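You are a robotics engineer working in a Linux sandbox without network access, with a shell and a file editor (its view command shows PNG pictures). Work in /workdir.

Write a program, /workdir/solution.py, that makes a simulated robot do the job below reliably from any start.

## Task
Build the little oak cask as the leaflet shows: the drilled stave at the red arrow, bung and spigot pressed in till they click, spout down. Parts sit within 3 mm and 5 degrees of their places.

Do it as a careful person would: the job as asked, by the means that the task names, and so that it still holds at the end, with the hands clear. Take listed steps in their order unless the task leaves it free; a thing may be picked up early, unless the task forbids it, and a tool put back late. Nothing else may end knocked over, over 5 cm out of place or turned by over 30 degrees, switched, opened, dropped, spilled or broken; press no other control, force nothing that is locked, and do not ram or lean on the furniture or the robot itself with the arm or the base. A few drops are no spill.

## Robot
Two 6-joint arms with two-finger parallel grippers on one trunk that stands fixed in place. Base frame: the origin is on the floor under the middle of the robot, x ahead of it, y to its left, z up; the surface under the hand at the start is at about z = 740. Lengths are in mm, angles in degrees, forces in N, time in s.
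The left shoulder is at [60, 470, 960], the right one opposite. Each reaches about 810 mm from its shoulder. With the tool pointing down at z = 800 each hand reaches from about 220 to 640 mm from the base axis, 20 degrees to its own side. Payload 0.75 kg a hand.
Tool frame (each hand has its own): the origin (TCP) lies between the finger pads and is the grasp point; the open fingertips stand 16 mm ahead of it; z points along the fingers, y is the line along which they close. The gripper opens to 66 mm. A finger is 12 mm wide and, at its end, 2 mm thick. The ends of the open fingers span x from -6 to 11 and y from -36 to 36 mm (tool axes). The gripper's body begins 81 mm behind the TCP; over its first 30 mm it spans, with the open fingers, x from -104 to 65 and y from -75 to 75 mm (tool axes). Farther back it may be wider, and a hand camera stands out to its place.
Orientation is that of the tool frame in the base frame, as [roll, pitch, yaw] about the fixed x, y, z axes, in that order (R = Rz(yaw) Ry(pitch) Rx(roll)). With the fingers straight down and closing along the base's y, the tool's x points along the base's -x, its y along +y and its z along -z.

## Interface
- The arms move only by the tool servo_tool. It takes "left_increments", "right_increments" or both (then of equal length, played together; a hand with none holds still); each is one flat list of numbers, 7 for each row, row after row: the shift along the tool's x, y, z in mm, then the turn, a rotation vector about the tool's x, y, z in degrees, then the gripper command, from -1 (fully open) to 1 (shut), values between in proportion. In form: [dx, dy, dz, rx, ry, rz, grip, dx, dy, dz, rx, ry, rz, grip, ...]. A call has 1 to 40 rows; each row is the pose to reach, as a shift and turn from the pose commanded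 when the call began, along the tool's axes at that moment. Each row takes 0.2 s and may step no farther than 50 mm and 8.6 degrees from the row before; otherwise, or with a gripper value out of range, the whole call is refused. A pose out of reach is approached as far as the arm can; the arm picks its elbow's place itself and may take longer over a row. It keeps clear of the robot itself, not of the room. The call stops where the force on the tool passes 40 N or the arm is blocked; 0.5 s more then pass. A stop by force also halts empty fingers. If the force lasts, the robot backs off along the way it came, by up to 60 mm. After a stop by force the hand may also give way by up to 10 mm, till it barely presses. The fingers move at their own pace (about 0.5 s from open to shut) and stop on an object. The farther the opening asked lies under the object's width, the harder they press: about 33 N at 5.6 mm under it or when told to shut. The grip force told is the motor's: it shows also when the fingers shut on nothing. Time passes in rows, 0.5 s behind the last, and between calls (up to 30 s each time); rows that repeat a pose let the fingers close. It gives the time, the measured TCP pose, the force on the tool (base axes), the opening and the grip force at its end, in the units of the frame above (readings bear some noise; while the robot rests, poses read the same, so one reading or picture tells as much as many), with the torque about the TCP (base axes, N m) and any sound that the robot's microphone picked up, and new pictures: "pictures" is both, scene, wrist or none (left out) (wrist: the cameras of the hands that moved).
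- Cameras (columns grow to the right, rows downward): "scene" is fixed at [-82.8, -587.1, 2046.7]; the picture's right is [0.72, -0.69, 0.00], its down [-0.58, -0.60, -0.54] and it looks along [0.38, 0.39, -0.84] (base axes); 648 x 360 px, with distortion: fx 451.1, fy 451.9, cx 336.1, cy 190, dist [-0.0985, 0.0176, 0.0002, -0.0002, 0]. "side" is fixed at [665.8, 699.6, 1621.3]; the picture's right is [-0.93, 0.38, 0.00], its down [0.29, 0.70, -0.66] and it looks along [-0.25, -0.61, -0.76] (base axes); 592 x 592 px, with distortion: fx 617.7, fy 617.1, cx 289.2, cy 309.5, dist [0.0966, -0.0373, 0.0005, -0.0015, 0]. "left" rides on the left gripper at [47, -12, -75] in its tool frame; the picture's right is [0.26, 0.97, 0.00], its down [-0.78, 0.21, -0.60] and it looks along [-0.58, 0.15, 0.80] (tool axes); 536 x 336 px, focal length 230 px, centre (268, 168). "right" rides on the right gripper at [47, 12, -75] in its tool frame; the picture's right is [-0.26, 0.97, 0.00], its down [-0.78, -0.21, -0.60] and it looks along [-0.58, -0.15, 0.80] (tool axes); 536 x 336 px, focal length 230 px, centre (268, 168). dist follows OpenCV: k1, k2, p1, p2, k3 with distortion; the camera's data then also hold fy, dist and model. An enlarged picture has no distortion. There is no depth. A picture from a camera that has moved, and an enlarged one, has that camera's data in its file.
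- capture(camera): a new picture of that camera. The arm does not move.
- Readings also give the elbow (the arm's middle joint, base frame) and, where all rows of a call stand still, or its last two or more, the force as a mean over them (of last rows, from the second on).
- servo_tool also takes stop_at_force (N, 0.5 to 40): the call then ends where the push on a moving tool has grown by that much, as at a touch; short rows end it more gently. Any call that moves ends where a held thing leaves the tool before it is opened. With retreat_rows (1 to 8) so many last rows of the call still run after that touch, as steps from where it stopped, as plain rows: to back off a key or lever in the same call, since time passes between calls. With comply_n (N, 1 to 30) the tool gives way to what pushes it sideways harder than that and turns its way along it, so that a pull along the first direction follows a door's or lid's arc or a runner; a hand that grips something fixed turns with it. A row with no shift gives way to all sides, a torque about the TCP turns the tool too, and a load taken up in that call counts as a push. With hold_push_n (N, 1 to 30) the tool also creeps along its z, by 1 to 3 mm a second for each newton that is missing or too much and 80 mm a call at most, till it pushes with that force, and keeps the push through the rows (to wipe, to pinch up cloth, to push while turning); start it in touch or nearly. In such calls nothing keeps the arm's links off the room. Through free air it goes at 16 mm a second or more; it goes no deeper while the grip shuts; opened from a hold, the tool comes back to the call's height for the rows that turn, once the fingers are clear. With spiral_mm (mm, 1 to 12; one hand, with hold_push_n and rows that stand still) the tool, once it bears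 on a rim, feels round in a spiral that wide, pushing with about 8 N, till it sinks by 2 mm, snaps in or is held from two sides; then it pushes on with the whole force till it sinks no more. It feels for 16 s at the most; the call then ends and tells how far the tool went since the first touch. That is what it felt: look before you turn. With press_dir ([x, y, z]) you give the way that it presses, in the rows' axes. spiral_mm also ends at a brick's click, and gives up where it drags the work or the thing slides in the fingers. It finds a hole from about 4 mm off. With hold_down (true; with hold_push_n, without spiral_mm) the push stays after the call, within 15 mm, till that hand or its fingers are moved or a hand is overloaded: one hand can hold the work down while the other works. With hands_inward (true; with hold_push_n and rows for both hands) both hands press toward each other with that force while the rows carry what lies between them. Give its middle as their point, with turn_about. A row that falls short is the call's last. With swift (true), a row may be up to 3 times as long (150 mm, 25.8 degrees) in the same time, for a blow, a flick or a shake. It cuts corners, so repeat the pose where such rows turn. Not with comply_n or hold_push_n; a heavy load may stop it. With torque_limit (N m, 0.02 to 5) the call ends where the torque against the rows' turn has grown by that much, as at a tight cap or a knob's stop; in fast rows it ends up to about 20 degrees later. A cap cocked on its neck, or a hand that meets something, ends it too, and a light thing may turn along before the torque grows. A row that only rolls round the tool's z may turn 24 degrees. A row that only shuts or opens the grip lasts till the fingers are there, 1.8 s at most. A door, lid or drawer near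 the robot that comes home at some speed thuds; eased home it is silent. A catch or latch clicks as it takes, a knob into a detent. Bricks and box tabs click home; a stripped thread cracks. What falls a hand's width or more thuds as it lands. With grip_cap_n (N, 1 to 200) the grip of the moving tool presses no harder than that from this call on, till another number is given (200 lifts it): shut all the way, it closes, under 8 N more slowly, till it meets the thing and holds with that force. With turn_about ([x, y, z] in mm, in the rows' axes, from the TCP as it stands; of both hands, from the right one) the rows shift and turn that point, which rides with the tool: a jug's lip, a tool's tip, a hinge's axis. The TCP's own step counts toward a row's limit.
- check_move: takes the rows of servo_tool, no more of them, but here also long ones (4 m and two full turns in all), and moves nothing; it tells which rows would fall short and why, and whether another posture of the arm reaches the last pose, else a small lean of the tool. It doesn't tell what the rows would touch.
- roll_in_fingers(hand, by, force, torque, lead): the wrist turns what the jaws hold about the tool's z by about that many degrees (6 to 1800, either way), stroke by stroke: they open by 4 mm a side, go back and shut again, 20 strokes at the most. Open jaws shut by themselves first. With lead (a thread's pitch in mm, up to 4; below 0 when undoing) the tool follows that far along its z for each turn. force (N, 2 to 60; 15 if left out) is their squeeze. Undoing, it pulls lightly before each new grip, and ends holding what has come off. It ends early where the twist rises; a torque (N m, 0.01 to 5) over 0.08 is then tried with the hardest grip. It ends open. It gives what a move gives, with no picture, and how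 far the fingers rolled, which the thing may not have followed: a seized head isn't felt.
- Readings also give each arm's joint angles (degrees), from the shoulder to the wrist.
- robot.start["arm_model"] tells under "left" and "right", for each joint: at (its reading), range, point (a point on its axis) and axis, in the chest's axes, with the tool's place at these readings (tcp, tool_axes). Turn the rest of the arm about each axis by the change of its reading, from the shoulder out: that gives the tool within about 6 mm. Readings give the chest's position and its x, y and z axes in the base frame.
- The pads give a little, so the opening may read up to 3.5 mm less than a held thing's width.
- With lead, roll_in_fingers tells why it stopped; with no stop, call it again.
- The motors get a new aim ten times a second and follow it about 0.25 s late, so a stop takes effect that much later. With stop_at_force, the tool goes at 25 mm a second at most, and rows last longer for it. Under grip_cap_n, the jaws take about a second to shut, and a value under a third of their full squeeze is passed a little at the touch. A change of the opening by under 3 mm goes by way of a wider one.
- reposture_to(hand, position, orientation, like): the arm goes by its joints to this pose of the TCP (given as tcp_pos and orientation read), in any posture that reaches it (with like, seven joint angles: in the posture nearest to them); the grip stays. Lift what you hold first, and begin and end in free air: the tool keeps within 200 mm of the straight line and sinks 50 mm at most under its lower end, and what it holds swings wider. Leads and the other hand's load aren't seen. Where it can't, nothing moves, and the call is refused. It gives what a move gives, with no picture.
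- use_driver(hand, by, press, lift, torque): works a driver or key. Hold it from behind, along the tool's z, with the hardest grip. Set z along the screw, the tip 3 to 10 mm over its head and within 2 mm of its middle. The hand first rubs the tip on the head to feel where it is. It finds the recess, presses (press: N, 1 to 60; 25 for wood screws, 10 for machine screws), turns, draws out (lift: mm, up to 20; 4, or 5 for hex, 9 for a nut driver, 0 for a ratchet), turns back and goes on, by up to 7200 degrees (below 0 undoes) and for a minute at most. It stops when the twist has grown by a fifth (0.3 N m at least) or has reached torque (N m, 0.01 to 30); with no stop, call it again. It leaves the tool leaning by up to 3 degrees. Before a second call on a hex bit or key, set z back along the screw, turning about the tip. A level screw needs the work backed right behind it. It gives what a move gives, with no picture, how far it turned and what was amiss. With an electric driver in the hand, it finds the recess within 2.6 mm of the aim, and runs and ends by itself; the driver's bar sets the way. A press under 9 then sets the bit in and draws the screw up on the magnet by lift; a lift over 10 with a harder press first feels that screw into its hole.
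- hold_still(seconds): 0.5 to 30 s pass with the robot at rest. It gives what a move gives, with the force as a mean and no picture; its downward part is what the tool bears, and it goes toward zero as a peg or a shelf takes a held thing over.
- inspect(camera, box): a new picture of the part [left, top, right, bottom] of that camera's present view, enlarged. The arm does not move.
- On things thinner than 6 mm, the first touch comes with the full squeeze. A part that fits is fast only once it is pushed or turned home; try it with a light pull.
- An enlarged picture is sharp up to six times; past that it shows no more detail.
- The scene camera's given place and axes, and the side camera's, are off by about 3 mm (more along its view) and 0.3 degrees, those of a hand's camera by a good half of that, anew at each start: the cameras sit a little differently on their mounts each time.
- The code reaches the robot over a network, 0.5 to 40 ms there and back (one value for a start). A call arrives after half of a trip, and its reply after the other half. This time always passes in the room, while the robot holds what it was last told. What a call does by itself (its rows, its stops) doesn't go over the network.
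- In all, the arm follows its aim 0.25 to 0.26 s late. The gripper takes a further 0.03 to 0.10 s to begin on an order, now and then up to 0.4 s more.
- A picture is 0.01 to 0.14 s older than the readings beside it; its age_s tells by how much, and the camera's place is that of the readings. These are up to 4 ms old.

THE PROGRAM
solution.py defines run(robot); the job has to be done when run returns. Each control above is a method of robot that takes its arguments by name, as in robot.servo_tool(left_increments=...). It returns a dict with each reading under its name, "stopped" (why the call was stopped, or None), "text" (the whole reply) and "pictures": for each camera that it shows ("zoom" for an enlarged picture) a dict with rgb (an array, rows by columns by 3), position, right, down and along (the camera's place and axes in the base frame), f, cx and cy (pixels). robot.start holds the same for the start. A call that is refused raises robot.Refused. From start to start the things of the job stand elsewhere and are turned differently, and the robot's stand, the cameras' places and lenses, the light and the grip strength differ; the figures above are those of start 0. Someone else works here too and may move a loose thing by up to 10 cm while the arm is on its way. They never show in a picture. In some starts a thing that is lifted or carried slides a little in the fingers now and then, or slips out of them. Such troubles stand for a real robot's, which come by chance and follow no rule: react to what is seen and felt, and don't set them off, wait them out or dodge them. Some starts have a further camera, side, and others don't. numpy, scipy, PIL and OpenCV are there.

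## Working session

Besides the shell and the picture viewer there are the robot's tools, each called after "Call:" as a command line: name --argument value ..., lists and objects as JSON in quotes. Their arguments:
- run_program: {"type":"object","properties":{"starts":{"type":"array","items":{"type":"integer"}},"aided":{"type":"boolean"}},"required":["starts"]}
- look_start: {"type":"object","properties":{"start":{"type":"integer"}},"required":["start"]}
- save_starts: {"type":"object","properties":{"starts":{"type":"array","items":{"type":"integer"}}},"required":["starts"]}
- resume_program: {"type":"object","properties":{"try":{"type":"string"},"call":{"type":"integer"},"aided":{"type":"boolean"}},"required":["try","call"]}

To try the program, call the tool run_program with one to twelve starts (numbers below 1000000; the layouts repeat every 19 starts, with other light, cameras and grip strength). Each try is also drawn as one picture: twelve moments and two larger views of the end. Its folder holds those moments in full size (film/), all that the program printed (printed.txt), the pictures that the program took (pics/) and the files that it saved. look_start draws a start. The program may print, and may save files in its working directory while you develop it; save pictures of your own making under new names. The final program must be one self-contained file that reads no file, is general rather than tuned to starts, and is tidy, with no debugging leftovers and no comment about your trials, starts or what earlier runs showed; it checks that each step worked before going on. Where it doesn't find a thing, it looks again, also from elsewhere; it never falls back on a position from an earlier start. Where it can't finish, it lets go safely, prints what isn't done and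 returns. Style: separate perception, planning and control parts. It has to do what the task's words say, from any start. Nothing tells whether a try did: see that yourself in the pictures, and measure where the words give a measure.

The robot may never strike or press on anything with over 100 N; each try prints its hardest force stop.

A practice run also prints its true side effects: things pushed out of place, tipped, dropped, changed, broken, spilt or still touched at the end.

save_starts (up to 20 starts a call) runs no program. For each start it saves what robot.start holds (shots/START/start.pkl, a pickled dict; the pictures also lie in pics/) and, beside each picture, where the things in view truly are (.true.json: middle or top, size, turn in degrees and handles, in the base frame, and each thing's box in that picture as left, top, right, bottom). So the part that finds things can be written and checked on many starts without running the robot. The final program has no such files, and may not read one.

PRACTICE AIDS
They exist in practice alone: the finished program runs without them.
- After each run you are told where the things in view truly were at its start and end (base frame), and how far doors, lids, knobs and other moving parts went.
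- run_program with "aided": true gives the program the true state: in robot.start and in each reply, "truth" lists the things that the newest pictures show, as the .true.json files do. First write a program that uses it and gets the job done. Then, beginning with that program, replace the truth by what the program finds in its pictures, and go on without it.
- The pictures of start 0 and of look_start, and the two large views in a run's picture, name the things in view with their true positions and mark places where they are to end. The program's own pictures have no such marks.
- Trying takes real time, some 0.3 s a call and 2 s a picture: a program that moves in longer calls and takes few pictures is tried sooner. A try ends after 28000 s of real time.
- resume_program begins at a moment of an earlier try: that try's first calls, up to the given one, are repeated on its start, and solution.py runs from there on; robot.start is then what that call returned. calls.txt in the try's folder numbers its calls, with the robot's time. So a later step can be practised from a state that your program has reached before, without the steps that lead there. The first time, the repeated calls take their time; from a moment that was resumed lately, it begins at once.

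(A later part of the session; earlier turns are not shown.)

```bash
cd /workdir; cat src/i_eyes.py
```

```text
# ======================================================================================
# Looking: choosing pictures, and keeping the world up to date with them.
# ======================================================================================

# Zones of the table, as their corners in the kit's frame.
LEFT_ZONE, RIGHT_ZONE = np.array([[-235, 70], [235, 530]]), np.array([[-215, -440], [150, -80]])
HOLDER_ZONE, MIDDLE_ZONE = np.array([[-240, 110], [-100, 250]]), np.array([[-240, -140], [190, 140]])
REST_ZONE = np.array([[-200, -55], [-95, 55]])
WIDE_ZONES = (MIDDLE_ZONE, np.array([[-240, 0], [280, 600]]), np.array([[-240, -560], [280, 0]]))
USUAL_ZONES = {"stave": LEFT_ZONE, "tap stave": LEFT_ZONE, "stick": HOLDER_ZONE, "bung": HOLDER_ZONE,
               "spigot": REST_ZONE, "lid": RIGHT_ZONE, **dict.fromkeys(HOOPS, RIGHT_ZONE)}
HOMES = {"stick": pose(STICK_HOLDER), "bung": pose([-160, 187.1, -17.8]), "spigot": pose(SPIGOT_REST)}
LEAST_SCORES = {"stick": 20, "bung": 12, "spigot": 15, "lid": 40, **dict.fromkeys(HOOPS, 40)}
# The least score, share and lead of a fit that is believed.
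AS_EXPECTED, CLEARLY, BEYOND_DOUBT = (2.0, 0.45, 0.0), (8.0, 0.45, 1.5), (12.0, 0.5, 2.0)
# How far from a part, and how steeply from above, a hand's camera looks at it.
CLOSE_UP = (170, 280), (10, 85)


def within(zone, point):
    return ((point[:2] > zone[0]) & (point[:2] < zone[1])).all()


def spots_on(thing, centre=None, reach=60, most=24):
    """Some edge points of a thing: all over it, or near a point."""
    points = apply(thing.pose, thing.shape.points)
    if centre is not None:
        away = norm(points - centre)
        points = points[away < max(reach, away.min() + 15)]
    return points[::len(points) // most + 1]


def hand_near(point):
    return "left" if point[1] > 0 else "right"


def first_finds(studies, count):
    """The first so many views that showed a thing, allowing for two that didn't."""
    return list(itertools.islice(filter(None, itertools.islice(studies, count + 2)), count))


class Eyes:
    def __init__(self, mover):
        self.mover, self.planner, self.world = mover, mover.planner, mover.world
        self.fixed = [name for name in FIXED_CAMERAS if name in self.world.mounts]

    def look(self, camera, things=(), around=None, **search):
        """Take a picture and measure the kit and these things. Returns the view and all that was found."""
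        view = self.mover.picture(camera, around)
        found = [self.world.kit] if self.world.measure(camera, view, self.world.kit, enough=(30, 0.52)) else []
        return view, found + [thing for thing in things if self.world.measure(camera, view, thing, **search)]

    def look_closely(self, camera, things, spots, **search):
        """The same with an enlarged picture of the spots; no picture is taken if the camera can't show them."""
        outlook = self.mover.outlook(camera)
        shown = spots[outlook.shows(spots, self.world.things)]
        if len(shown) < 3 or (camera in HANDS and norm(shown - outlook.eye).min() > 400):
            return None, []
        return self.look(camera, things, np.vstack([shown, ball(shown.mean(0), 55)]), **search)

    def find_near(self, camera, view, thing, leeway):
        """Seek a thing in a view, farther from its supposed place than its doubt allows."""
        self.world.loosen(thing, leeway)
        fit = self.world.measure(camera, view, thing, BEYOND_DOUBT, samples=5000)
        if not fit:
            self.world.loosen(thing, -leeway)
        return fit

    def _move_to_see(self, hand, spots, known, distances, elevations, avoid):
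        world, planner = self.world, self.planner
        opening = world.opening[hand] if world.held_by(hand) else FULL_OPENING
        scenery = [thing for thing in world.things if thing.holder != hand] + world.arm(OTHER[hand])
        for _ in range(4):
            found = planner.viewpoint(hand, spots, known, scenery, planner.surroundings(hand) + list(avoid),
                                      distances, elevations, opening)
            route = planner.route(hand, found[0], opening) if found and found[1] > 0 else None
            if route is not None:
                self.mover.travel(hand, route, None if world.held_by(hand) else opening)
                return True
        return False

    def tour(self, hand, spots, distances, elevations, avoid=()):
        """Bring a hand's camera to one viewpoint after another, each adding most to what is known of the spots."""
        known = np.tile(0.1 * np.eye(3), (len(spots), 1, 1))
        while self._move_to_see(hand, spots, known, distances, elevations, avoid):
            outlook = self.mover.outlook(hand)
            known += bearing_information(outlook.eye, spots) * outlook.shows(spots, self.world.things)[:, None, None]
            yield

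    def studies(self, thing, hand, spots, hosts=(), avoid=()):
        """Measure a thing from ever new viewpoints; yields each view in the kit's frame, or None if it isn't found."""
        leeway = doubt(4, 5)
        for _ in self.tour(hand, spots, *CLOSE_UP, avoid):
            whole, found = self.look(hand, [thing], sure=CLEARLY)
            if thing not in found and self.find_near(hand, whole, thing, leeway):
                found.append(thing)
            close, also = self.look_closely(hand, [*hosts, thing], spots, sure=AS_EXPECTED if thing in found else CLEARLY)
            if thing in found + also:
                yield (close or whole).seen_from(self.world.kit.pose)
            else:
                leeway = doubt(8, 12)
                yield None

    def watch(self, thing, seat, spots, hosts=()):
        """Measure a held part in one camera after another, till its tip's place is well known.

        Returns whether any camera found it.
        """
        seen = False
        for camera in (OTHER[thing.holder], *reversed(self.fixed), thing.holder):
            seen |= thing in self.look_closely(camera, [*hosts, thing], spots)[1]
            if seen and self.world.doubt_between(thing, seat.tip, seat.host) < 0.4:
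                break
        return seen

    def find_in_hand(self, thing):
        """Measure how a part sits in the hand; if need be, hold it up in the middle. Returns whether it was found."""
        hand = thing.holder

        def is_found():
            return (thing in self.look(hand, [thing], sure=CLEARLY, samples=5000)[1]
                    or bool(first_finds(self.studies(thing, OTHER[hand], spots_on(thing)), 1)))

        if is_found():
            return True
        self.mover.park(OTHER[hand])
        self.mover.go(hand, SHOWING[hand])
        return is_found()

    def others_on_kit(self, thing):
        back = inv(self.world.kit.pose)
        return [other.moved(back) for other in self.world.things if other is not thing]

    def check_ends(self, thing, views):
        """Turn a part over or end for end if the views, in the kit's frame, show it so. Returns whether they do."""
        world, shape, others, fits = self.world, thing.shape, self.others_on_kit(thing), []
        if shape not in LOOK_ALIKES or not views:
            return False
        for at in world.on_kit(thing.pose) @ LOOK_ALIKES[shape]:
            fit = locate(views, Body("", shape, at), doubt(3, 3), others, 2, 400)
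            fits.append(replace(fit, score=fit.score + shade_score(views, Body("", shape, fit.pose), others)))
        best = max(fits, key=lambda fit: fit.score)
        if best.score < 1.05 * fits[0].score + 4:
            return False
        world.put(thing, world.kit.pose @ best.pose, doubt(2, 2), thing.holder)
        return True

    def _views_at_hand(self, spots, cameras):
        looks = [self.look_closely(camera, (), spots) for camera in cameras]
        return [view.seen_from(self.world.kit.pose) for view, found in looks if found]

    def _views_around(self, spots, count):
        return [view for hand in HANDS for _ in itertools.islice(self.tour(hand, spots, (200, 300), (10, 70)), count)
                for view in self._views_at_hand(spots, [hand])]

    def _fit_in_seat(self, seat, views):
        """The best pose, in the kit's frame, for a part that is in its seat or caught on its way there."""
        others, shape = self.others_on_kit(seat.thing), seat.thing.shape
        lever = self.world.on_kit(seat.at(0))[:3, :3] @ (shape.centre - seat.tip)
        spread = doubt([1.5, 1.5, 3], [3, 3, 1]) if seat.has_play else hinged(doubt(1.8, 3), lever)
        fits = []
        for height in seat.perches:
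            fits.append(locate(views, Body("", shape, self.world.on_kit(seat.at(height))), spread, others, 2, 600))
            if fits[0].share > 0.6 and fits[0].score > 45:
                break
        return max(fits, key=lambda fit: fit.score)

    def examine(self, seat):
        """Measure the part that has been let go at a seat; with more views unless it is plainly home."""
        thing, world = seat.thing, self.world
        spots = np.vstack([spots_on(Body("", thing.shape, seat.at(height))) for height in (0, seat.perches[-1])])
        views = self._views_at_hand(spots, (*HANDS, *self.fixed))
        fit = self._fit_in_seat(seat, views)
        if len(views) < 2 or fit.share < 0.5 or not seat.is_home(world.kit.pose @ fit.pose):
            fit = self._fit_in_seat(seat, views + self._views_around(spots, 1))
        if fit.share < 0.35:
            raise Lost(thing)
        world.put(thing, world.kit.pose @ fit.pose, fit.spread + doubt(0.3, 0.3))

    def review(self, seats):
        """Those of the filled seats whose parts now seem to be out of place."""
        spots = np.vstack([spots_on(seat.thing, most=8) for seat in seats])
        views = self._views_around(spots, 2) + self._views_at_hand(spots, self.fixed)
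        fits = [self._fit_in_seat(seat, views) for seat in seats]
        return [seat for seat, fit in zip(seats, fits)
                if fit.in_sight > 40 and (fit.share < 0.35 or not seat.is_home(self.world.kit.pose @ fit.pose, 0.8))]


class Scout:
    """Finds the kit and the parts whose places aren't known."""

    def __init__(self, eyes):
        self.eyes, self.mover, self.planner, self.world = eyes, eyes.mover, eyes.planner, eyes.world
        self.searches = Counter()

    def get_bearings(self):
        """Find the kit and the leaflet, and learn how each arm differs from its readings."""
        world, mover = self.world, self.mover
        for hand in HANDS:
            world.measure_fingers(hand, mover.picture(hand))
            mover.regain_aim(hand)
            mover.follow(hand, REST[hand])
        table = apply(IN_FRONT, box(-240, 330, -450, 450, TABLE_LEVEL, 10))
        views = [(camera, mover.picture(camera, table)) for camera in self.eyes.fixed]
        if not [1 for camera, view in views if world.measure(camera, view, world.kit, samples=8000)]:
            raise Setback("the kit isn't to be seen")
        if not world.named("leaflet"):
            leaflet = world.add("leaflet", LEAFLET, world.kit.pose @ pose([190, 0, TABLE_LEVEL]),
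                                doubt([20, 35, 2], [0.3, 1.5, 9]))
            world.measure(*views[0], leaflet)
        base = spots_on(world.kit, world.kit.pose[:3, 3], 120)
        for hand in HANDS:
            found = 0
            for _ in itertools.islice(self.eyes.tour(hand, base, (270, 360), (45, 85)), 5):
                view = mover.picture(hand)
                world.measure_fingers(hand, view)
                found += bool(world.measure(hand, view, world.kit, (30, 0.4, 5), samples=5000))
                if found == 2:
                    break
            mover.park(hand)
        return True

    def _gather_views(self, zone, count):
        """Views of a zone from several sides, in the kit's frame."""
        world, eyes = self.world, self.eyes
        hand = hand_near(apply(world.kit.pose, np.r_[zone.mean(0), 0]))
        self.mover.park(OTHER[hand])
        spots = np.stack(np.meshgrid(*np.linspace(*zone, 9).T), -1).reshape(-1, 2)
        spots = apply(world.kit.pose, np.c_[spots, floor_heights(spots) + 30])
        around, views = spots if np.ptp(zone, axis=0).max() < 200 else None, []
        for _ in itertools.islice(eyes.tour(hand, spots, (240, 380), (50, 88)), count + 2):
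            view, found = eyes.look(hand, around=around)
            views += [view.seen_from(world.kit.pose)] if found else []
            if len(views) == count:
                break
        self.mover.park(hand)
        return views + [eyes.look(camera, around=spots)[0].seen_from(world.kit.pose) for camera in eyes.fixed]

    def lacking(self, name):
        """How many parts of this name are nowhere in the world; the tap stave counts as a stave."""
        if "stave" in name:
            return 10 - len(self.world.named("stave") + self.world.named("tap stave"))
        return 1 - len(self.world.named(name))

    def _check_known(self, zone, views):
        """Correct or forget the loose parts in a zone. Returns all that is known, in the kit's frame."""
        world = self.world
        bodies = {thing: thing.moved(inv(world.kit.pose)) for thing in world.things}
        for thing, body in list(bodies.items()):
            if thing.name in KINDS and not thing.seated and within(zone, body.centre):
                fit = refine(views, body, doubt(2, 2), [other for other in bodies.values() if other is not body])
                if fit.share >= 0.42:
                    body.pose = fit.pose
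                    world.put(thing, world.kit.pose @ fit.pose, fit.spread + doubt(1, 1))
                elif fit.in_sight > 20:
                    world.forget(thing)
                    del bodies[thing]
        return bodies.values()

    def take_stock(self, zone, names, count, last_places=()):
        """Look over a zone: check the loose parts known there, and seek the lacking ones of these names."""
        world, views = self.world, self._gather_views(zone, count)
        search = Search(views, self._check_known(zone, views))

        def add(name, fit):
            thing = world.add(name, KINDS[name].shape, world.kit.pose @ fit.pose, fit.spread + doubt(1, 1))
            if name == "stave":
                thing.drilled = drilled_score(views, fit.pose, search.known)
            else:
                search.explain(Body(name, thing.shape, fit.pose))

        for name in [name for name in HOMES if name in names and self.lacking(name)]:
            fit = search.fit(KINDS[name].shape, HOMES[name])
            if fit.score > LEAST_SCORES[name] and fit.share > 0.5:
                add(name, fit)
        if any("stave" in name for name in names) and self.lacking("stave"):
            for fit in search.staves(self.lacking("stave")):
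                add("stave", fit)
        for name in [name for name in names if name in LEAST_SCORES and self.lacking(name)]:
            shape = KINDS[name].shape
            nearby = [locate(views, Body(name, shape, at), doubt(10, 10), search.known, samples=6000).pose
                      for at in last_places] + ([HOMES[name]] if name in HOMES else [])
            fits = [search.fit(shape, at) for at in (*nearby, *search.resting(shape, KINDS[name].rests, zone))]
            if name in HOOPS:
                fits = [fit for fit in fits if hoop_metal(views, Body(name, shape, fit.pose), search.known) == name]
            best = max(fits, key=lambda fit: fit.score, default=None)
            if best and best.score > LEAST_SCORES[name]:
                add(name, best)

    def survey(self):
        """The first look over the whole table."""
        self.take_stock(RIGHT_ZONE, ["lid", *HOOPS], 4)
        self.take_stock(LEFT_ZONE, ["stick", "stave"], 8)
        self.planner.unseen_height = 12
        self.take_stock(HOLDER_ZONE, ["stick", "bung"], 3)
        self.take_stock(REST_ZONE, ["spigot"], 2)
        return True

    def seek(self, name):
        """Look for a part where it usually is; when asked again, in one wider zone after another."""
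        zones = (USUAL_ZONES[name], *WIDE_ZONES)
        self.searches[name] += 1
        self.take_stock(zones[(self.searches[name] - 1) % len(zones)], [name], 6)

    def seek_around(self, thing):
        """Give up what was known of a part, and look for it around its last place."""
        at = self.world.on_kit(thing.pose)
        self.world.forget(thing)
        zone = np.clip(apply(at, thing.shape.centre)[:2] + [[-150], [150]], *WORK_SPACE[:, :2])
        self.take_stock(zone, [thing.name], 5, [at])

    def find_tap_stave(self):
        """Look closely at the staves, the likeliest first, till one shows the tap hole."""
        eyes = self.eyes
        for thing in sorted(self.world.named("stave"), key=lambda thing: -thing.drilled):
            views = first_finds(eyes.studies(thing, hand_near(thing.centre), spots_on(thing, apply(thing.pose, TAP_HOLE))), 2)
            eyes.check_ends(thing, views)
            thing.drilled = drilled_score(views, self.world.on_kit(thing.pose), [thing.moved(inv(self.world.kit.pose)),
                                                                                 *eyes.others_on_kit(thing)])
            if thing.drilled > 5:
                thing.name, thing.shape = "tap stave", TAP_STAVE
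                return
```

```bash
cd /workdir; cat src/d_vision.py src/f_find.py
```

```text
# ======================================================================================
# Perception: laying the edges of known shapes onto the edges in pictures.
# ======================================================================================

EDGE_BY_CHANCE, EDGE_TOLERANCE = 0.25, 0.8


class View:
    """A picture without distortion, and the pose of its camera (x right, y down, z ahead)."""

    def __init__(self, picture, at=None, occluders=()):
        self.rgb, self.focal = picture["rgb"], picture["f"]
        self.middle = np.array([picture["cx"], picture["cy"]]) - 0.5
        self.size = np.array(self.rgb.shape[1::-1])
        self.pose, self.occluders = at, list(occluders)
        if "dist" in picture:
            lens, ideal = (np.array([[self.focal, 0, self.middle[0]], [0, fy, self.middle[1]], [0, 0, 1]])
                           for fy in (picture["fy"], self.focal))
            self.rgb = cv2.undistort(self.rgb, lens, np.asarray(picture["dist"]), None, ideal)
        self._ridges = {}

    @cached_property
    def tensor(self):
        smooth = cv2.GaussianBlur(np.log(self.rgb.astype(np.float32) + 25), (0, 0), 0.9)
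        gx, gy = cv2.Scharr(smooth, -1, 1, 0) / 32, cv2.Scharr(smooth, -1, 0, 1) / 32
        return np.stack([dot(gx, gx), dot(gx, gy), dot(gy, gy)], -1)

    def seen_from(self, origin):
        """The same view, with its poses given in another frame."""
        other, back = copy.copy(self), inv(origin)
        other.pose, other._ridges = back @ self.pose, {}
        other.occluders = [body.moved(back) for body in self.occluders]
        return other

    @property
    def eye(self):
        return self.pose[:3, 3]

    def project(self, points):
        local = apply(inv(self.pose), points)
        return local[..., :2] / np.maximum(local[..., 2:], 1) * self.focal + self.middle

    def rays(self, pixels):
        flat = (np.asarray(pixels, float) - self.middle) / self.focal
        return unit(np.concatenate([flat, np.ones_like(flat[..., :1])], -1)) @ self.pose[:3, :3].T

    def shows(self, points, bodies=()):
        pixels = self.project(points)
        seen = (((pixels > 3) & (pixels < self.size - 4)).all(-1)
                & ((points - self.eye) @ self.pose[:3, 2] > 20))
        seen[seen] = ~(hidden_by(bodies, self.eye, points[seen])
                       | hidden_by(self.occluders, self.eye, points[seen], 1.0))
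        return seen

    @cached_property
    def middle_shade(self):
        """The green level that lies halfway between charred and bare oak."""
        return 0.45 * np.percentile(self.rgb[::4, ::4, 1], 92) + 1

    def lightness(self, pixels):
        """From -1 for dark to 1 for light."""
        u, v = np.round(pixels).astype(int).T
        return np.clip(2.5 * np.log((self.rgb[v, u, 1] + 1.0) / self.middle_shade), -1, 1)

    @staticmethod
    def _edge_strength(tensor, nx, ny):
        """The squared contrast across a line with this normal, and how like an edge it is (0 to 1)."""
        across = np.maximum(tensor[..., 0] * nx * nx + tensor[..., 1] * 2 * nx * ny
                            + tensor[..., 2] * ny * ny, 0)
        along = tensor[..., 0] + tensor[..., 2] - across
        return across, (across / (across + 6 * along + 0.03 ** 2)) ** 2

    def ridge_maps(self, blur):
        """For eight directions, how much more edge lies near each pixel than in its surroundings."""
        maps = []
        for nx, ny, _ in heading(22.5 * np.arange(8)).tolist():
            across, strength = self._edge_strength(self.tensor, nx, ny)
            strength *= across > cv2.blur(across, (5, 5))
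            ridge = cv2.GaussianBlur(strength, (0, 0), blur) - cv2.blur(strength, (int(8 * blur + 7) | 1,) * 2)
            maps.append(np.pad(ridge[1:-1, 1:-1], 1))
        return np.array(maps)

    def ridges(self, blur):
        if blur not in self._ridges:
            self._ridges[blur] = self.ridge_maps(blur).astype(np.float16)
        return self._ridges[blur]

    def edges_near(self, pixels, normals, reach):
        """The offsets and strengths of the edges that cross each pixel's normal."""
        offsets = np.arange(-reach, reach + 0.01, 0.75)
        grid = (pixels[:, None] + normals[:, None] * offsets[:, None]).astype(np.float32)
        tensor = cv2.remap(self.tensor, grid[..., 0], grid[..., 1], cv2.INTER_CUBIC)
        across, strength = self._edge_strength(tensor, normals[:, :1], normals[:, 1:])
        contrast = np.sqrt(across)
        before, at, after = contrast[:, :-2], contrast[:, 1:-1], contrast[:, 2:]
        fine = 0.5 * (before - after) / np.minimum(before - 2 * at + after, -1e-9)
        strength = np.clip(strength[:, 1:-1], 0, 1) * ((at > before) & (at >= after))
        best = np.argsort(-strength, 1)[:, :int(reach / 2) + 1]
        return (np.take_along_axis(offsets[1:-1] + 0.75 * np.clip(fine, -0.5, 0.5), best, 1),
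                np.take_along_axis(strength, best, 1))


class Outline:
    """The edge points of a body that a view should show, weighted by how sparse they are there."""

    def __init__(self, view, body, others):
        shape, self.view = body.shape, view
        chosen = shape.facing(apply(inv(body.pose), view.eye))
        chosen = chosen[view.shows(apply(body.pose, shape.points[chosen]), [body, *others])]
        self.points, self.tangents, self.centre = shape.points[chosen], shape.tangents[chosen], shape.centre
        pixels, normals, _ = self.linearise(body.pose)
        self.directions = np.round(np.arctan2(normals[:, 1], normals[:, 0]) / np.pi * 8).astype(int) % 8
        self.weights = 1 / cKDTree(pixels).query_ball_point(pixels, 2.5, return_length=True)

    def linearise(self, at):
        """The points' pixels, their edges' normals, and how a twist moves them along those."""
        view, points = self.view, apply(at, self.points)
        pixels = view.project(points)
        along = unit(view.project(points + 0.1 * self.tangents @ at[:3, :3].T) - pixels)
        normals = along[:, ::-1] * [-1, 1]
        depth = np.maximum((points - view.eye) @ view.pose[:3, 2:3], 1)
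        slopes = (np.c_[normals * view.focal, -dot(normals, pixels - view.middle)] / depth
                  @ view.pose[:3, :3].T)
        return pixels, normals, np.c_[slopes, np.radians(np.cross(points - apply(at, self.centre), slopes))]

    def ridge_score(self, poses, blur, most=250):
        step = len(self.points) // most + 1
        local = apply((inv(self.view.pose) @ poses).astype(np.float32), self.points[::step])
        pixels = local[..., :2] * (self.view.focal / np.maximum(local[..., 2:], 1)) + (self.view.middle + 0.5)
        pixels = np.clip(pixels, 0, self.view.size - 1).astype(np.int32)
        found = self.view.ridges(blur)[self.directions[::step], pixels[..., 1], pixels[..., 0]]
        return found.astype(np.float32) @ self.weights[::step] * step


@dataclass
class Fit:
    """A pose found for a body. score grows with the edges met; share is the part met of those in sight."""
    pose: np.ndarray
    spread: np.ndarray
    score: float = 0.0
    share: float = 0.0
    in_sight: float = 0.0
    lead: float = 0.0


def outlines_of(views, body, others):
    return [o for o in (Outline(view, body, others) for view in views) if len(o.points)]


def refine(views, body, spread, others, reaches=(7, 3.5)):
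    """Draw a body onto the nearest edges in the views; spread is the doubt in its pose."""
    return draw_in(outlines_of(views, body, others), body, body.pose, spread, reaches)


def draw_in(outlines, body, start, spread, reaches=(7, 3.5)):
    if not outlines:
        return Fit(start, spread)
    shape, at, stiffness, tolerance = body.shape, start, np.linalg.inv(spread), EDGE_TOLERANCE
    for reach in reaches:
        rows = []
        for outline in outlines:
            pixels, normals, slopes = outline.linearise(at)
            rows.append((slopes, *outline.view.edges_near(pixels, normals, reach), outline.weights))
        slopes, offsets, strengths, weights = map(np.concatenate, zip(*rows))
        so_far, twist = shape.twist(body.pose, at), np.zeros(6)
        for width in np.geomspace(max(reach / 2.5, tolerance), tolerance, 7):
            match = strengths * np.exp(-0.5 * ((offsets - (slopes @ twist)[:, None]) / width) ** 2)
            match *= (weights / (match.sum(1) + 0.15) / (2 * width ** 2))[:, None]
            information = (slopes.T * match.sum(1)) @ slopes + stiffness
            twist = np.linalg.solve(information, slopes.T @ dot(match, offsets) - stiffness @ so_far)
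        at = shape.nudged(at, twist)
    met = (strengths * np.exp(-0.5 * ((offsets - (slopes @ twist)[:, None]) / (1.25 * tolerance)) ** 2)).max(1)
    surprise = (so_far + twist) @ stiffness @ (so_far + twist) / 2
    return Fit(at, np.linalg.inv(information), weights @ (met - EDGE_BY_CHANCE) - surprise / 2,
               weights @ met / weights.sum(), weights.sum())


def locate(views, body, spread, others=(), tries=4, samples=2000, enough=(np.inf, 1)):
    """The best pose of a body within its doubt; lead tells how far it beats any other pose.

    No other pose is sought if the nearest edges give a score and a share that are enough.
    """
    shape, outlines = body.shape, outlines_of(views, body, others)
    nearest = draw_in(outlines, body, body.pose, spread)
    if not outlines or (nearest.score > enough[0] and nearest.share > enough[1]):
        return replace(nearest, lead=nearest.score)
    slopes = np.vstack([outline.linearise(body.pose)[2] for outline in outlines])
    slopes = np.linalg.qr(slopes, mode="r") / np.sqrt(len(slopes))
    root = np.linalg.cholesky(spread)
    _, pixel_doubts, axes = np.linalg.svd(slopes @ root)
    root = root @ axes[:len(pixel_doubts)].T
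    fits = [nearest]
    if pixel_doubts[0] > 0.8:
        random = np.random.default_rng(0)
        count = int(min(samples, 60 * np.prod(1 + pixel_doubts)))
        draws, step = np.zeros((1, len(pixel_doubts))), 1.3 * np.ones(len(pixel_doubts))
        for fineness in (1, 0.4, 0.15):
            draws = np.vstack([draws, draws[random.integers(len(draws), size=count)]
                               + step * random.normal(size=(count, len(step)))])
            blur = min((1, 2, 4), key=lambda b: abs(b - fineness * (0.5 + pixel_doubts[0] / 4)))
            poses = shape.nudged(body.pose, draws @ root.T)
            scores = (sum(outline.ridge_score(poses, blur) for outline in outlines) * (1 + blur)
                      - dot(draws, draws) / 4)
            draws = draws[distinct(draws * pixel_doubts, scores, 1.5, 16)]
            step, count = np.minimum(0.6, 1.2 * blur / pixel_doubts), count // 2 + 50
        fits += [draw_in(outlines, body, start, spread) for start in shape.nudged(body.pose, draws[:tries] @ root.T)]
    best = max(fits, key=lambda fit: fit.score)
    lead = best.score - max([0, *[fit.score for fit in fits if norm(slopes @ shape.twist(best.pose, fit.pose)) > 2]])
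    if norm(slopes @ shape.twist(body.pose, best.pose)) > 8:
        outlines = outlines_of(views, Body(body.name, shape, best.pose), others)
    return replace(draw_in(outlines, body, best.pose, spread, (3.5,)), lead=lead)


def distinct(places, scores, apart, most):
    """The indices of the best-scored places, leaving out any that lie near a better one."""
    chosen, left = [], np.argsort(-scores)
    while len(left) and len(chosen) < most:
        chosen.append(left[0])
        left = left[norm(places[left] - places[left[0]]) > apart]
    return chosen


# ======================================================================================
# Perception: finding parts whose place is not known, from several views.
# ======================================================================================

WORK_SPACE = np.array([[TABLE_EDGE - 4, -560, TABLE_LEVEL + 3], [330, 640, 220]])
STRAIGHT_EDGE = Shape(marks=[(np.array([-40 * Z, 40 * Z]), np.array([X, -X]))],
                      blocks=[box(-1, 1, -1, 1, -40, 40)], spacing=7)
LENGTHWISE = (np.abs(STAVE.tangents[:, 2]) > 0.9) & ~STAVE.rounded
STAVE_WAIST = np.flatnonzero(LENGTHWISE & (np.abs(STAVE.points[:, 2] - 75) < 55))[::7]
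STAVE_EDGES = np.r_[np.flatnonzero(LENGTHWISE)[::6], np.flatnonzero(np.abs(STAVE.tangents[:, 2]) < 0.9)[::3]]
STAVE_FLIPS = pose([-0.5, 0, 75]) @ turn(180 * np.array([0 * X, X, Y, Z])) @ pose([0.5, 0, -75])
LOOK_ALIKES = {STAVE: STAVE_FLIPS, TAP_STAVE: STAVE_FLIPS, SPIGOT: turn(np.outer(np.arange(0, 360, 90), X))}
STAVE_STRAY = np.array([1.3, 1.3, 1, 1.3, 1.3, 6])
HOOP_COLOURS = {"iron hoop": (-1.7, 0.35), "steel hoop": (-0.42, 0.17), "brass hoop": (-0.5, 1.4)}


def in_work_space(points):
    return ((points > WORK_SPACE[0]) & (points < WORK_SPACE[1])).all(-1)


def floor_heights(spots):
    """The height of the kit's topmost surface at each of these spots."""
    heights = np.full(len(spots), TABLE_LEVEL)
    for solid in KIT.solids:
        top = solid.corners[:, 2].max()
        heights[(solid.distance(np.c_[spots, np.full(len(spots), top - 1)]) < 0) & (heights < top)] = top
    return heights


def slides(reach):
    return pose(np.outer(np.arange(-reach, reach + 1, 2.5), Z))


def landmarks(shape, poses):
    """Numbers that lie close together for like poses."""
    return apply(poses, shape.centre + shape.radius * np.array([0.2 * X, 0.6 * Z, -0.6 * Z])).reshape(-1, 9)


def line_coordinates(middles, directions):
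    """Numbers that lie close together for pieces of the same line."""
    squares = directions[:, :, None] * directions[:, None, :]
    return np.c_[middles - 0.85 * directions * dot(middles - middles.mean(0), directions)[:, None],
                 45 * squares.reshape(-1, 9)]


def shade_score(views, body, others):
    """How well the light and the dark patches of a body are borne out."""
    points, normals, shades = np.split(body.shape.patches, [3, 6], 1)
    points, normals, score = apply(body.pose, points), normals @ body.pose[:3, :3].T, 0.0
    for view in views:
        seen = (dot(unit(view.eye - points), normals) > 0.25) & view.shows(points, others)
        score += view.lightness(view.project(points[seen])) @ shades[seen, 0]
    return score


def hoop_metal(views, body, others):
    """Which hoop has the lightness and the warmth of this one's wall."""
    outward = circle(1, 0, 36)
    points = apply(body.pose, body.shape.centre + outward * (body.shape.corners[:, 0].max() - 1))
    colours = [np.zeros((1, 2))]
    for view in views:
        steep = np.abs(dot(unit(view.eye - points), outward @ body.pose[:3, :3].T))
        u, v = np.round(view.project(points[(steep > 0.35) & view.shows(points, others)])).astype(int).T
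        red, green, blue = (view.rgb[v, u] + 8.0).T
        colours.append(np.log(np.c_[green / view.middle_shade, red / blue]))
    colour = np.median(np.vstack(colours), 0)
    return min(HOOP_COLOURS, key=lambda name: norm(colour - HOOP_COLOURS[name]))


def drilled_score(views, at, others):
    """How clearly a stave at this pose shows the tap hole and its ring."""
    return refine(views, Body("", TAP_HOLE_ONLY, at), doubt(0.6, 0.2), others, (3,)).score


class Search:
    """Views in the kit's frame, with the edges wiped out that the robot and known things explain."""

    def __init__(self, views, known):
        self.views, self.known = views, []
        self.maps = [self._uncovered_ridges(view) for view in views]
        for body in known:
            self.explain(body)

    @staticmethod
    def _uncovered_ridges(view):
        pixels = np.stack(np.meshgrid(*[np.arange(2, size, 4) for size in view.size]), -1)
        covered = hidden_by(view.occluders, view.eye, view.eye + 2000 * view.rays(pixels), 1.5)
        clear = cv2.resize((~covered).astype(np.uint8), tuple(view.size), interpolation=cv2.INTER_NEAREST)
        return np.clip(view.ridge_maps(1.3) * (200 * clear), -127, 127).astype(np.int8)

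    def explain(self, body):
        for view, maps in zip(self.views, self.maps):
            outline = Outline(view, body, self.known)
            pixels, normals, _ = outline.linearise(body.pose)
            reach = 0.7 * body.shape.spacing * view.focal / norm(apply(body.pose, outline.points) - view.eye)
            along = normals[:, ::-1] * [-1, 1] * reach[:, None]
            strokes = np.round(np.stack([pixels - along, pixels + along], 1)).astype(np.int32)
            for k, ridges in enumerate(maps):
                near = strokes[(outline.directions - k + 1) % 8 <= 2]
                cv2.polylines(ridges.view(np.uint8), list(near), False, 0, 4)
        self.known.append(body)

    def blurred(self):
        """The same search, more forgiving of poses that are a little off."""
        other = copy.copy(self)
        other.maps = [np.array([cv2.GaussianBlur(2 * ridges.astype(np.int16), (0, 0), 2.2) for ridges in maps])
                      for maps in self.maps]
        return other

    def sweep(self, shape, poses, chosen):
        """How much unexplained edge the chosen points of a shape meet at each pose."""
        if len(poses) > 1500:
            return np.concatenate([self.sweep(shape, part, chosen)
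                                   for part in np.array_split(poses, len(poses) // 1500 + 1)])
        points, tangents, normal1, normal2 = (rows[chosen].astype(np.float32) for rows in (
            shape.points, shape.tangents, shape.normal1, shape.normal2))
        scores = np.zeros(len(poses), np.float32)
        for view, maps in zip(self.views, self.maps):
            local = (inv(view.pose) @ poses).astype(np.float32)
            eyes = inv(local)[:, :3, 3].astype(np.float32)
            front1, front2 = (eyes @ normal.T > dot(normal, points) for normal in (normal1, normal2))
            facing = (front1 | front2) & ~(shape.rounded[chosen] & front1 & front2)
            x, y, z = (local[:, k, :3] @ points.T + local[:, k, 3:] for k in range(3))
            dx, dy, dz = (local[:, k, :3] @ tangents.T for k in range(3))
            z = np.maximum(z, 10)
            x, y = x / z, y / z
            length, direction = cv2.cartToPolar(y * dz - dy, dx - x * dz)
            u, v = (np.clip(a * view.focal + (middle + 0.5), 0, size - 1).astype(np.int32)
                    for a, middle, size in zip((x, y), view.middle.tolist(), view.size.tolist()))
            layer = (direction * (8 / np.pi) + 0.5).astype(np.int32) % 8
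            met = maps.ravel().take((layer * maps.shape[1] + v) * maps.shape[2] + u)
            scores += dot(met * facing, np.minimum(length * view.focal / z, 1))
        return scores / 200

    def best_variant(self, shape, poses, changes, chosen):
        """For each pose, the best one that these changes make of it, and its score."""
        tried = poses[:, None] @ changes
        scores = self.sweep(shape, tried.reshape(-1, 4, 4), chosen).reshape(len(poses), -1)
        return tried[np.arange(len(poses)), scores.argmax(1)], scores.max(1)

    def climb(self, shape, poses, chosen, stray, samples=40):
        """Move each pose to a better one nearby."""
        random = np.random.default_rng(0)
        for scale in (1, 0.65, 0.4):
            twists = np.vstack([np.zeros(6), scale * stray * random.normal(size=(samples, 6))])
            poses, scores = self.best_variant(shape, poses, shape.nudged(np.eye(4), twists), chosen)
        return poses, scores

    def overlap(self, shape, poses):
        """How deep the shape lies in the known things at each pose."""
        middles = [2 * body.distance(apply(poses, shape.centre)) for body in self.known if body.shape is shape]
        return -np.min([clearance(CORES.get(shape, shape), poses, self.known, 0.0), *middles], 0)

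    def fit(self, shape, start):
        fit = refine(self.views, Body("", shape, start), doubt(3, 4), self.known, (4, 3))
        fit.score += shade_score(self.views, Body("", shape, fit.pose), self.known)
        fit.score -= 8 * max(self.overlap(shape, fit.pose[None])[0] - 3, 0) ** 2
        fit.score *= in_work_space(apply(fit.pose, shape.centre))
        return fit

    def _segments(self, view, maps):
        """The rays through the ends of a view's unexplained straight edges."""
        grey = cv2.convertScaleAbs(np.log(view.rgb[..., 1:].mean(-1) + 25), alpha=105, beta=-338)
        found = cv2.createLineSegmentDetector().detect(grey)[0]
        ends = np.zeros((0, 2, 2)) if found is None else found.reshape(-1, 2, 2)
        along = ends[:, 1] - ends[:, 0]
        directions = np.round(np.arctan2(along[:, 0], -along[:, 1]) / np.pi * 8).astype(int) % 8
        spots = ends[:, None, 0] + along[:, None] * np.linspace(0.1, 0.9, 9)[:, None]
        u, v = np.clip(spots + 0.5, 0, view.size - 1).astype(int).T
        worth = maps[directions, v, u].mean(0) * (norm(along) - 10)
        return view.rays(ends[[k for k in np.argsort(-worth)[:110] if worth[k] > 0 and norm(along[k]) > 10]])

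    def lines(self, most):
        """Straight edges in space, no longer than a stave, as poses with z along them."""
        segments = [(view.eye, self._segments(view, maps)) for view, maps in zip(self.views, self.maps)]
        middles, directions = [0 * Z], [Z]
        for (eye_a, rays_a), (eye_b, rays_b) in itertools.combinations(segments, 2):
            plane_a, plane_b = (unit(np.cross(rays[:, 0], rays[:, 1])) for rays in (rays_a, rays_b))
            a, b = np.nonzero(np.abs(plane_a @ plane_b.T) < 0.98)
            depth_a = (plane_b[b] @ (eye_b - eye_a))[:, None] / dot(rays_a[a], plane_b[b, None])
            depth_b = (plane_a[a] @ (eye_a - eye_b))[:, None] / dot(rays_b[b], plane_a[a, None])
            ends = np.concatenate([eye_a + rays_a[a] * depth_a[..., None],
                                   eye_b + rays_b[b] * depth_b[..., None]], 1)
            along = unit(ends[:, 1] - ends[:, 0])
            places = dot(ends - ends[:, :1], along[:, None])
            shared = np.minimum(places[:, 2:].max(1), places[:, 1]) - np.maximum(places[:, 2:].min(1), 0)
            good = ((shared > 18) & (np.ptp(places, axis=1) < 175) & (depth_a > 0).all(1)
                    & (depth_b > 0).all(1) & in_work_space(ends.mean(1)))
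            middles.append((ends[:, 0] + along * (places.min(1) + places.max(1))[:, None] / 2)[good])
            directions.append(along[good])
        middles, directions = np.vstack(middles), np.vstack(directions)
        poses = frame(middles, directions, [0.48, 0.6, 0.64])
        scores = self.sweep(STRAIGHT_EDGE, poses, slice(None))
        return poses[distinct(line_coordinates(middles, directions), scores, 5, most)]

    def stave_candidates(self, most):
        """Staves laid along the straight edges, and staves that stand in the racks."""
        lines = self.lines(25 * most + 150)
        rolls = turn(np.outer(np.arange(0, 360, 12), Z))
        rolled = [self.best_variant(STAVE, lines, np.vstack([rolls @ pose([-x, y, -75]),
                                                            rolls @ pose([-x, -y, -75])]), STAVE_WAIST)
                  for x, y in ((STAVE_INSIDE, 14.2), (3.5, 17.6))]
        poses, scores = map(np.concatenate, zip(*rolled))
        poses = poses[distinct(landmarks(STAVE, poses), scores, 10, 14 * most + 60)]
        poses = self.climb(STAVE, poses, STAVE_WAIST, STAVE_STRAY)[0]
        poses = self.best_variant(STAVE, poses, np.vstack([slides(55), slides(55) @ STAVE_FLIPS[1]]), STAVE_EDGES)[0]
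        leans = np.array([pose(0.4 * abs(sideways) * Z) @ turn([sideways, lean, 0]) @ turn(way * Z)
                          for way in (0, 180) for lean in range(-9, 10) for sideways in np.arange(-9, 10, 1.5)])
        racked = self.best_variant(STAVE, pose(RACK_SLOTS), leans, STAVE_EDGES)[0]
        return np.vstack([poses[in_work_space(apply(poses, STAVE.centre))], racked])

    def fit_stave(self, start):
        """Fit a stave either end first and either face up."""
        poses = start @ STAVE_FLIPS
        for _ in range(2):
            poses = self.climb(STAVE, poses, STAVE_EDGES, STAVE_STRAY, 60)[0]
            poses, scores = self.best_variant(STAVE, poses, slides(20), STAVE_EDGES)
        fits = [self.fit(STAVE, at) for at in poses[scores >= scores.max() - 0.25 * abs(scores.max())]]
        return max(fits, key=lambda fit: fit.score)

    def staves(self, wanted):
        """Up to so many staves, the clearest first; each that is found helps to find the next."""
        found = []
        for least in (65, 48, 48):
            pool, misses, before = self.stave_candidates(wanted - len(found)), 0, len(found)
            while len(found) < wanted and misses < 6:
                pool = pool[self.overlap(STAVE, pool) < 7]
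                if not len(pool):
                    break
                best = pool[self.sweep(STAVE, pool, STAVE_EDGES).argmax()]
                pool = pool[norm(landmarks(STAVE, pool) - landmarks(STAVE, best)) > 20]
                fit = self.fit_stave(best)
                if fit.score > least:
                    found.append(fit)
                    self.explain(Body("stave", STAVE, fit.pose))
                else:
                    misses += 1
            if len(found) == wanted or (len(found) == before and least < 50):
                break
        return found

    def resting(self, shape, attitudes, zone, most=6):
        """Likely poses of a part that rests within a zone of the kit, turned in one of these ways."""
        spots = np.stack(np.meshgrid(*[np.arange(low, high, 4.0) for low, high in zone.T]), -1).reshape(-1, 2)
        spots = np.c_[spots, floor_heights(spots)]
        attitudes, sole = attitudes @ pose(-shape.centre), CORES[shape] if shape is SPIGOT else shape
        attitudes = pose(np.outer(-apply(attitudes, sole.corners)[..., 2].min(1), Z)) @ attitudes
        points = np.flatnonzero(~shape.rounded | (shape.radius > 30))
        coarse, few = self.blurred(), points[::len(points) // (120 if shape is SPIGOT else 50) + 1]
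        poses, scores = map(np.concatenate, zip(*[
            coarse.best_variant(shape, pose(part), attitudes, few)
            for part in np.array_split(spots, len(spots) * len(attitudes) // 20000 + 1)]))
        poses = poses[distinct(apply(poses, shape.centre), scores, 8, 8 * most)]
        stray = np.r_[2, 2, 3, np.full(3, np.clip(300 / shape.radius, 4, 12))]
        poses = coarse.climb(shape, poses, few, stray)[0]
        poses, scores = self.climb(shape, poses, np.arange(0, len(shape.points), len(shape.points) // 150 + 1), stray / 2)
        return poses[distinct(apply(poses, shape.centre), scores, shape.radius / 2, most)]
```

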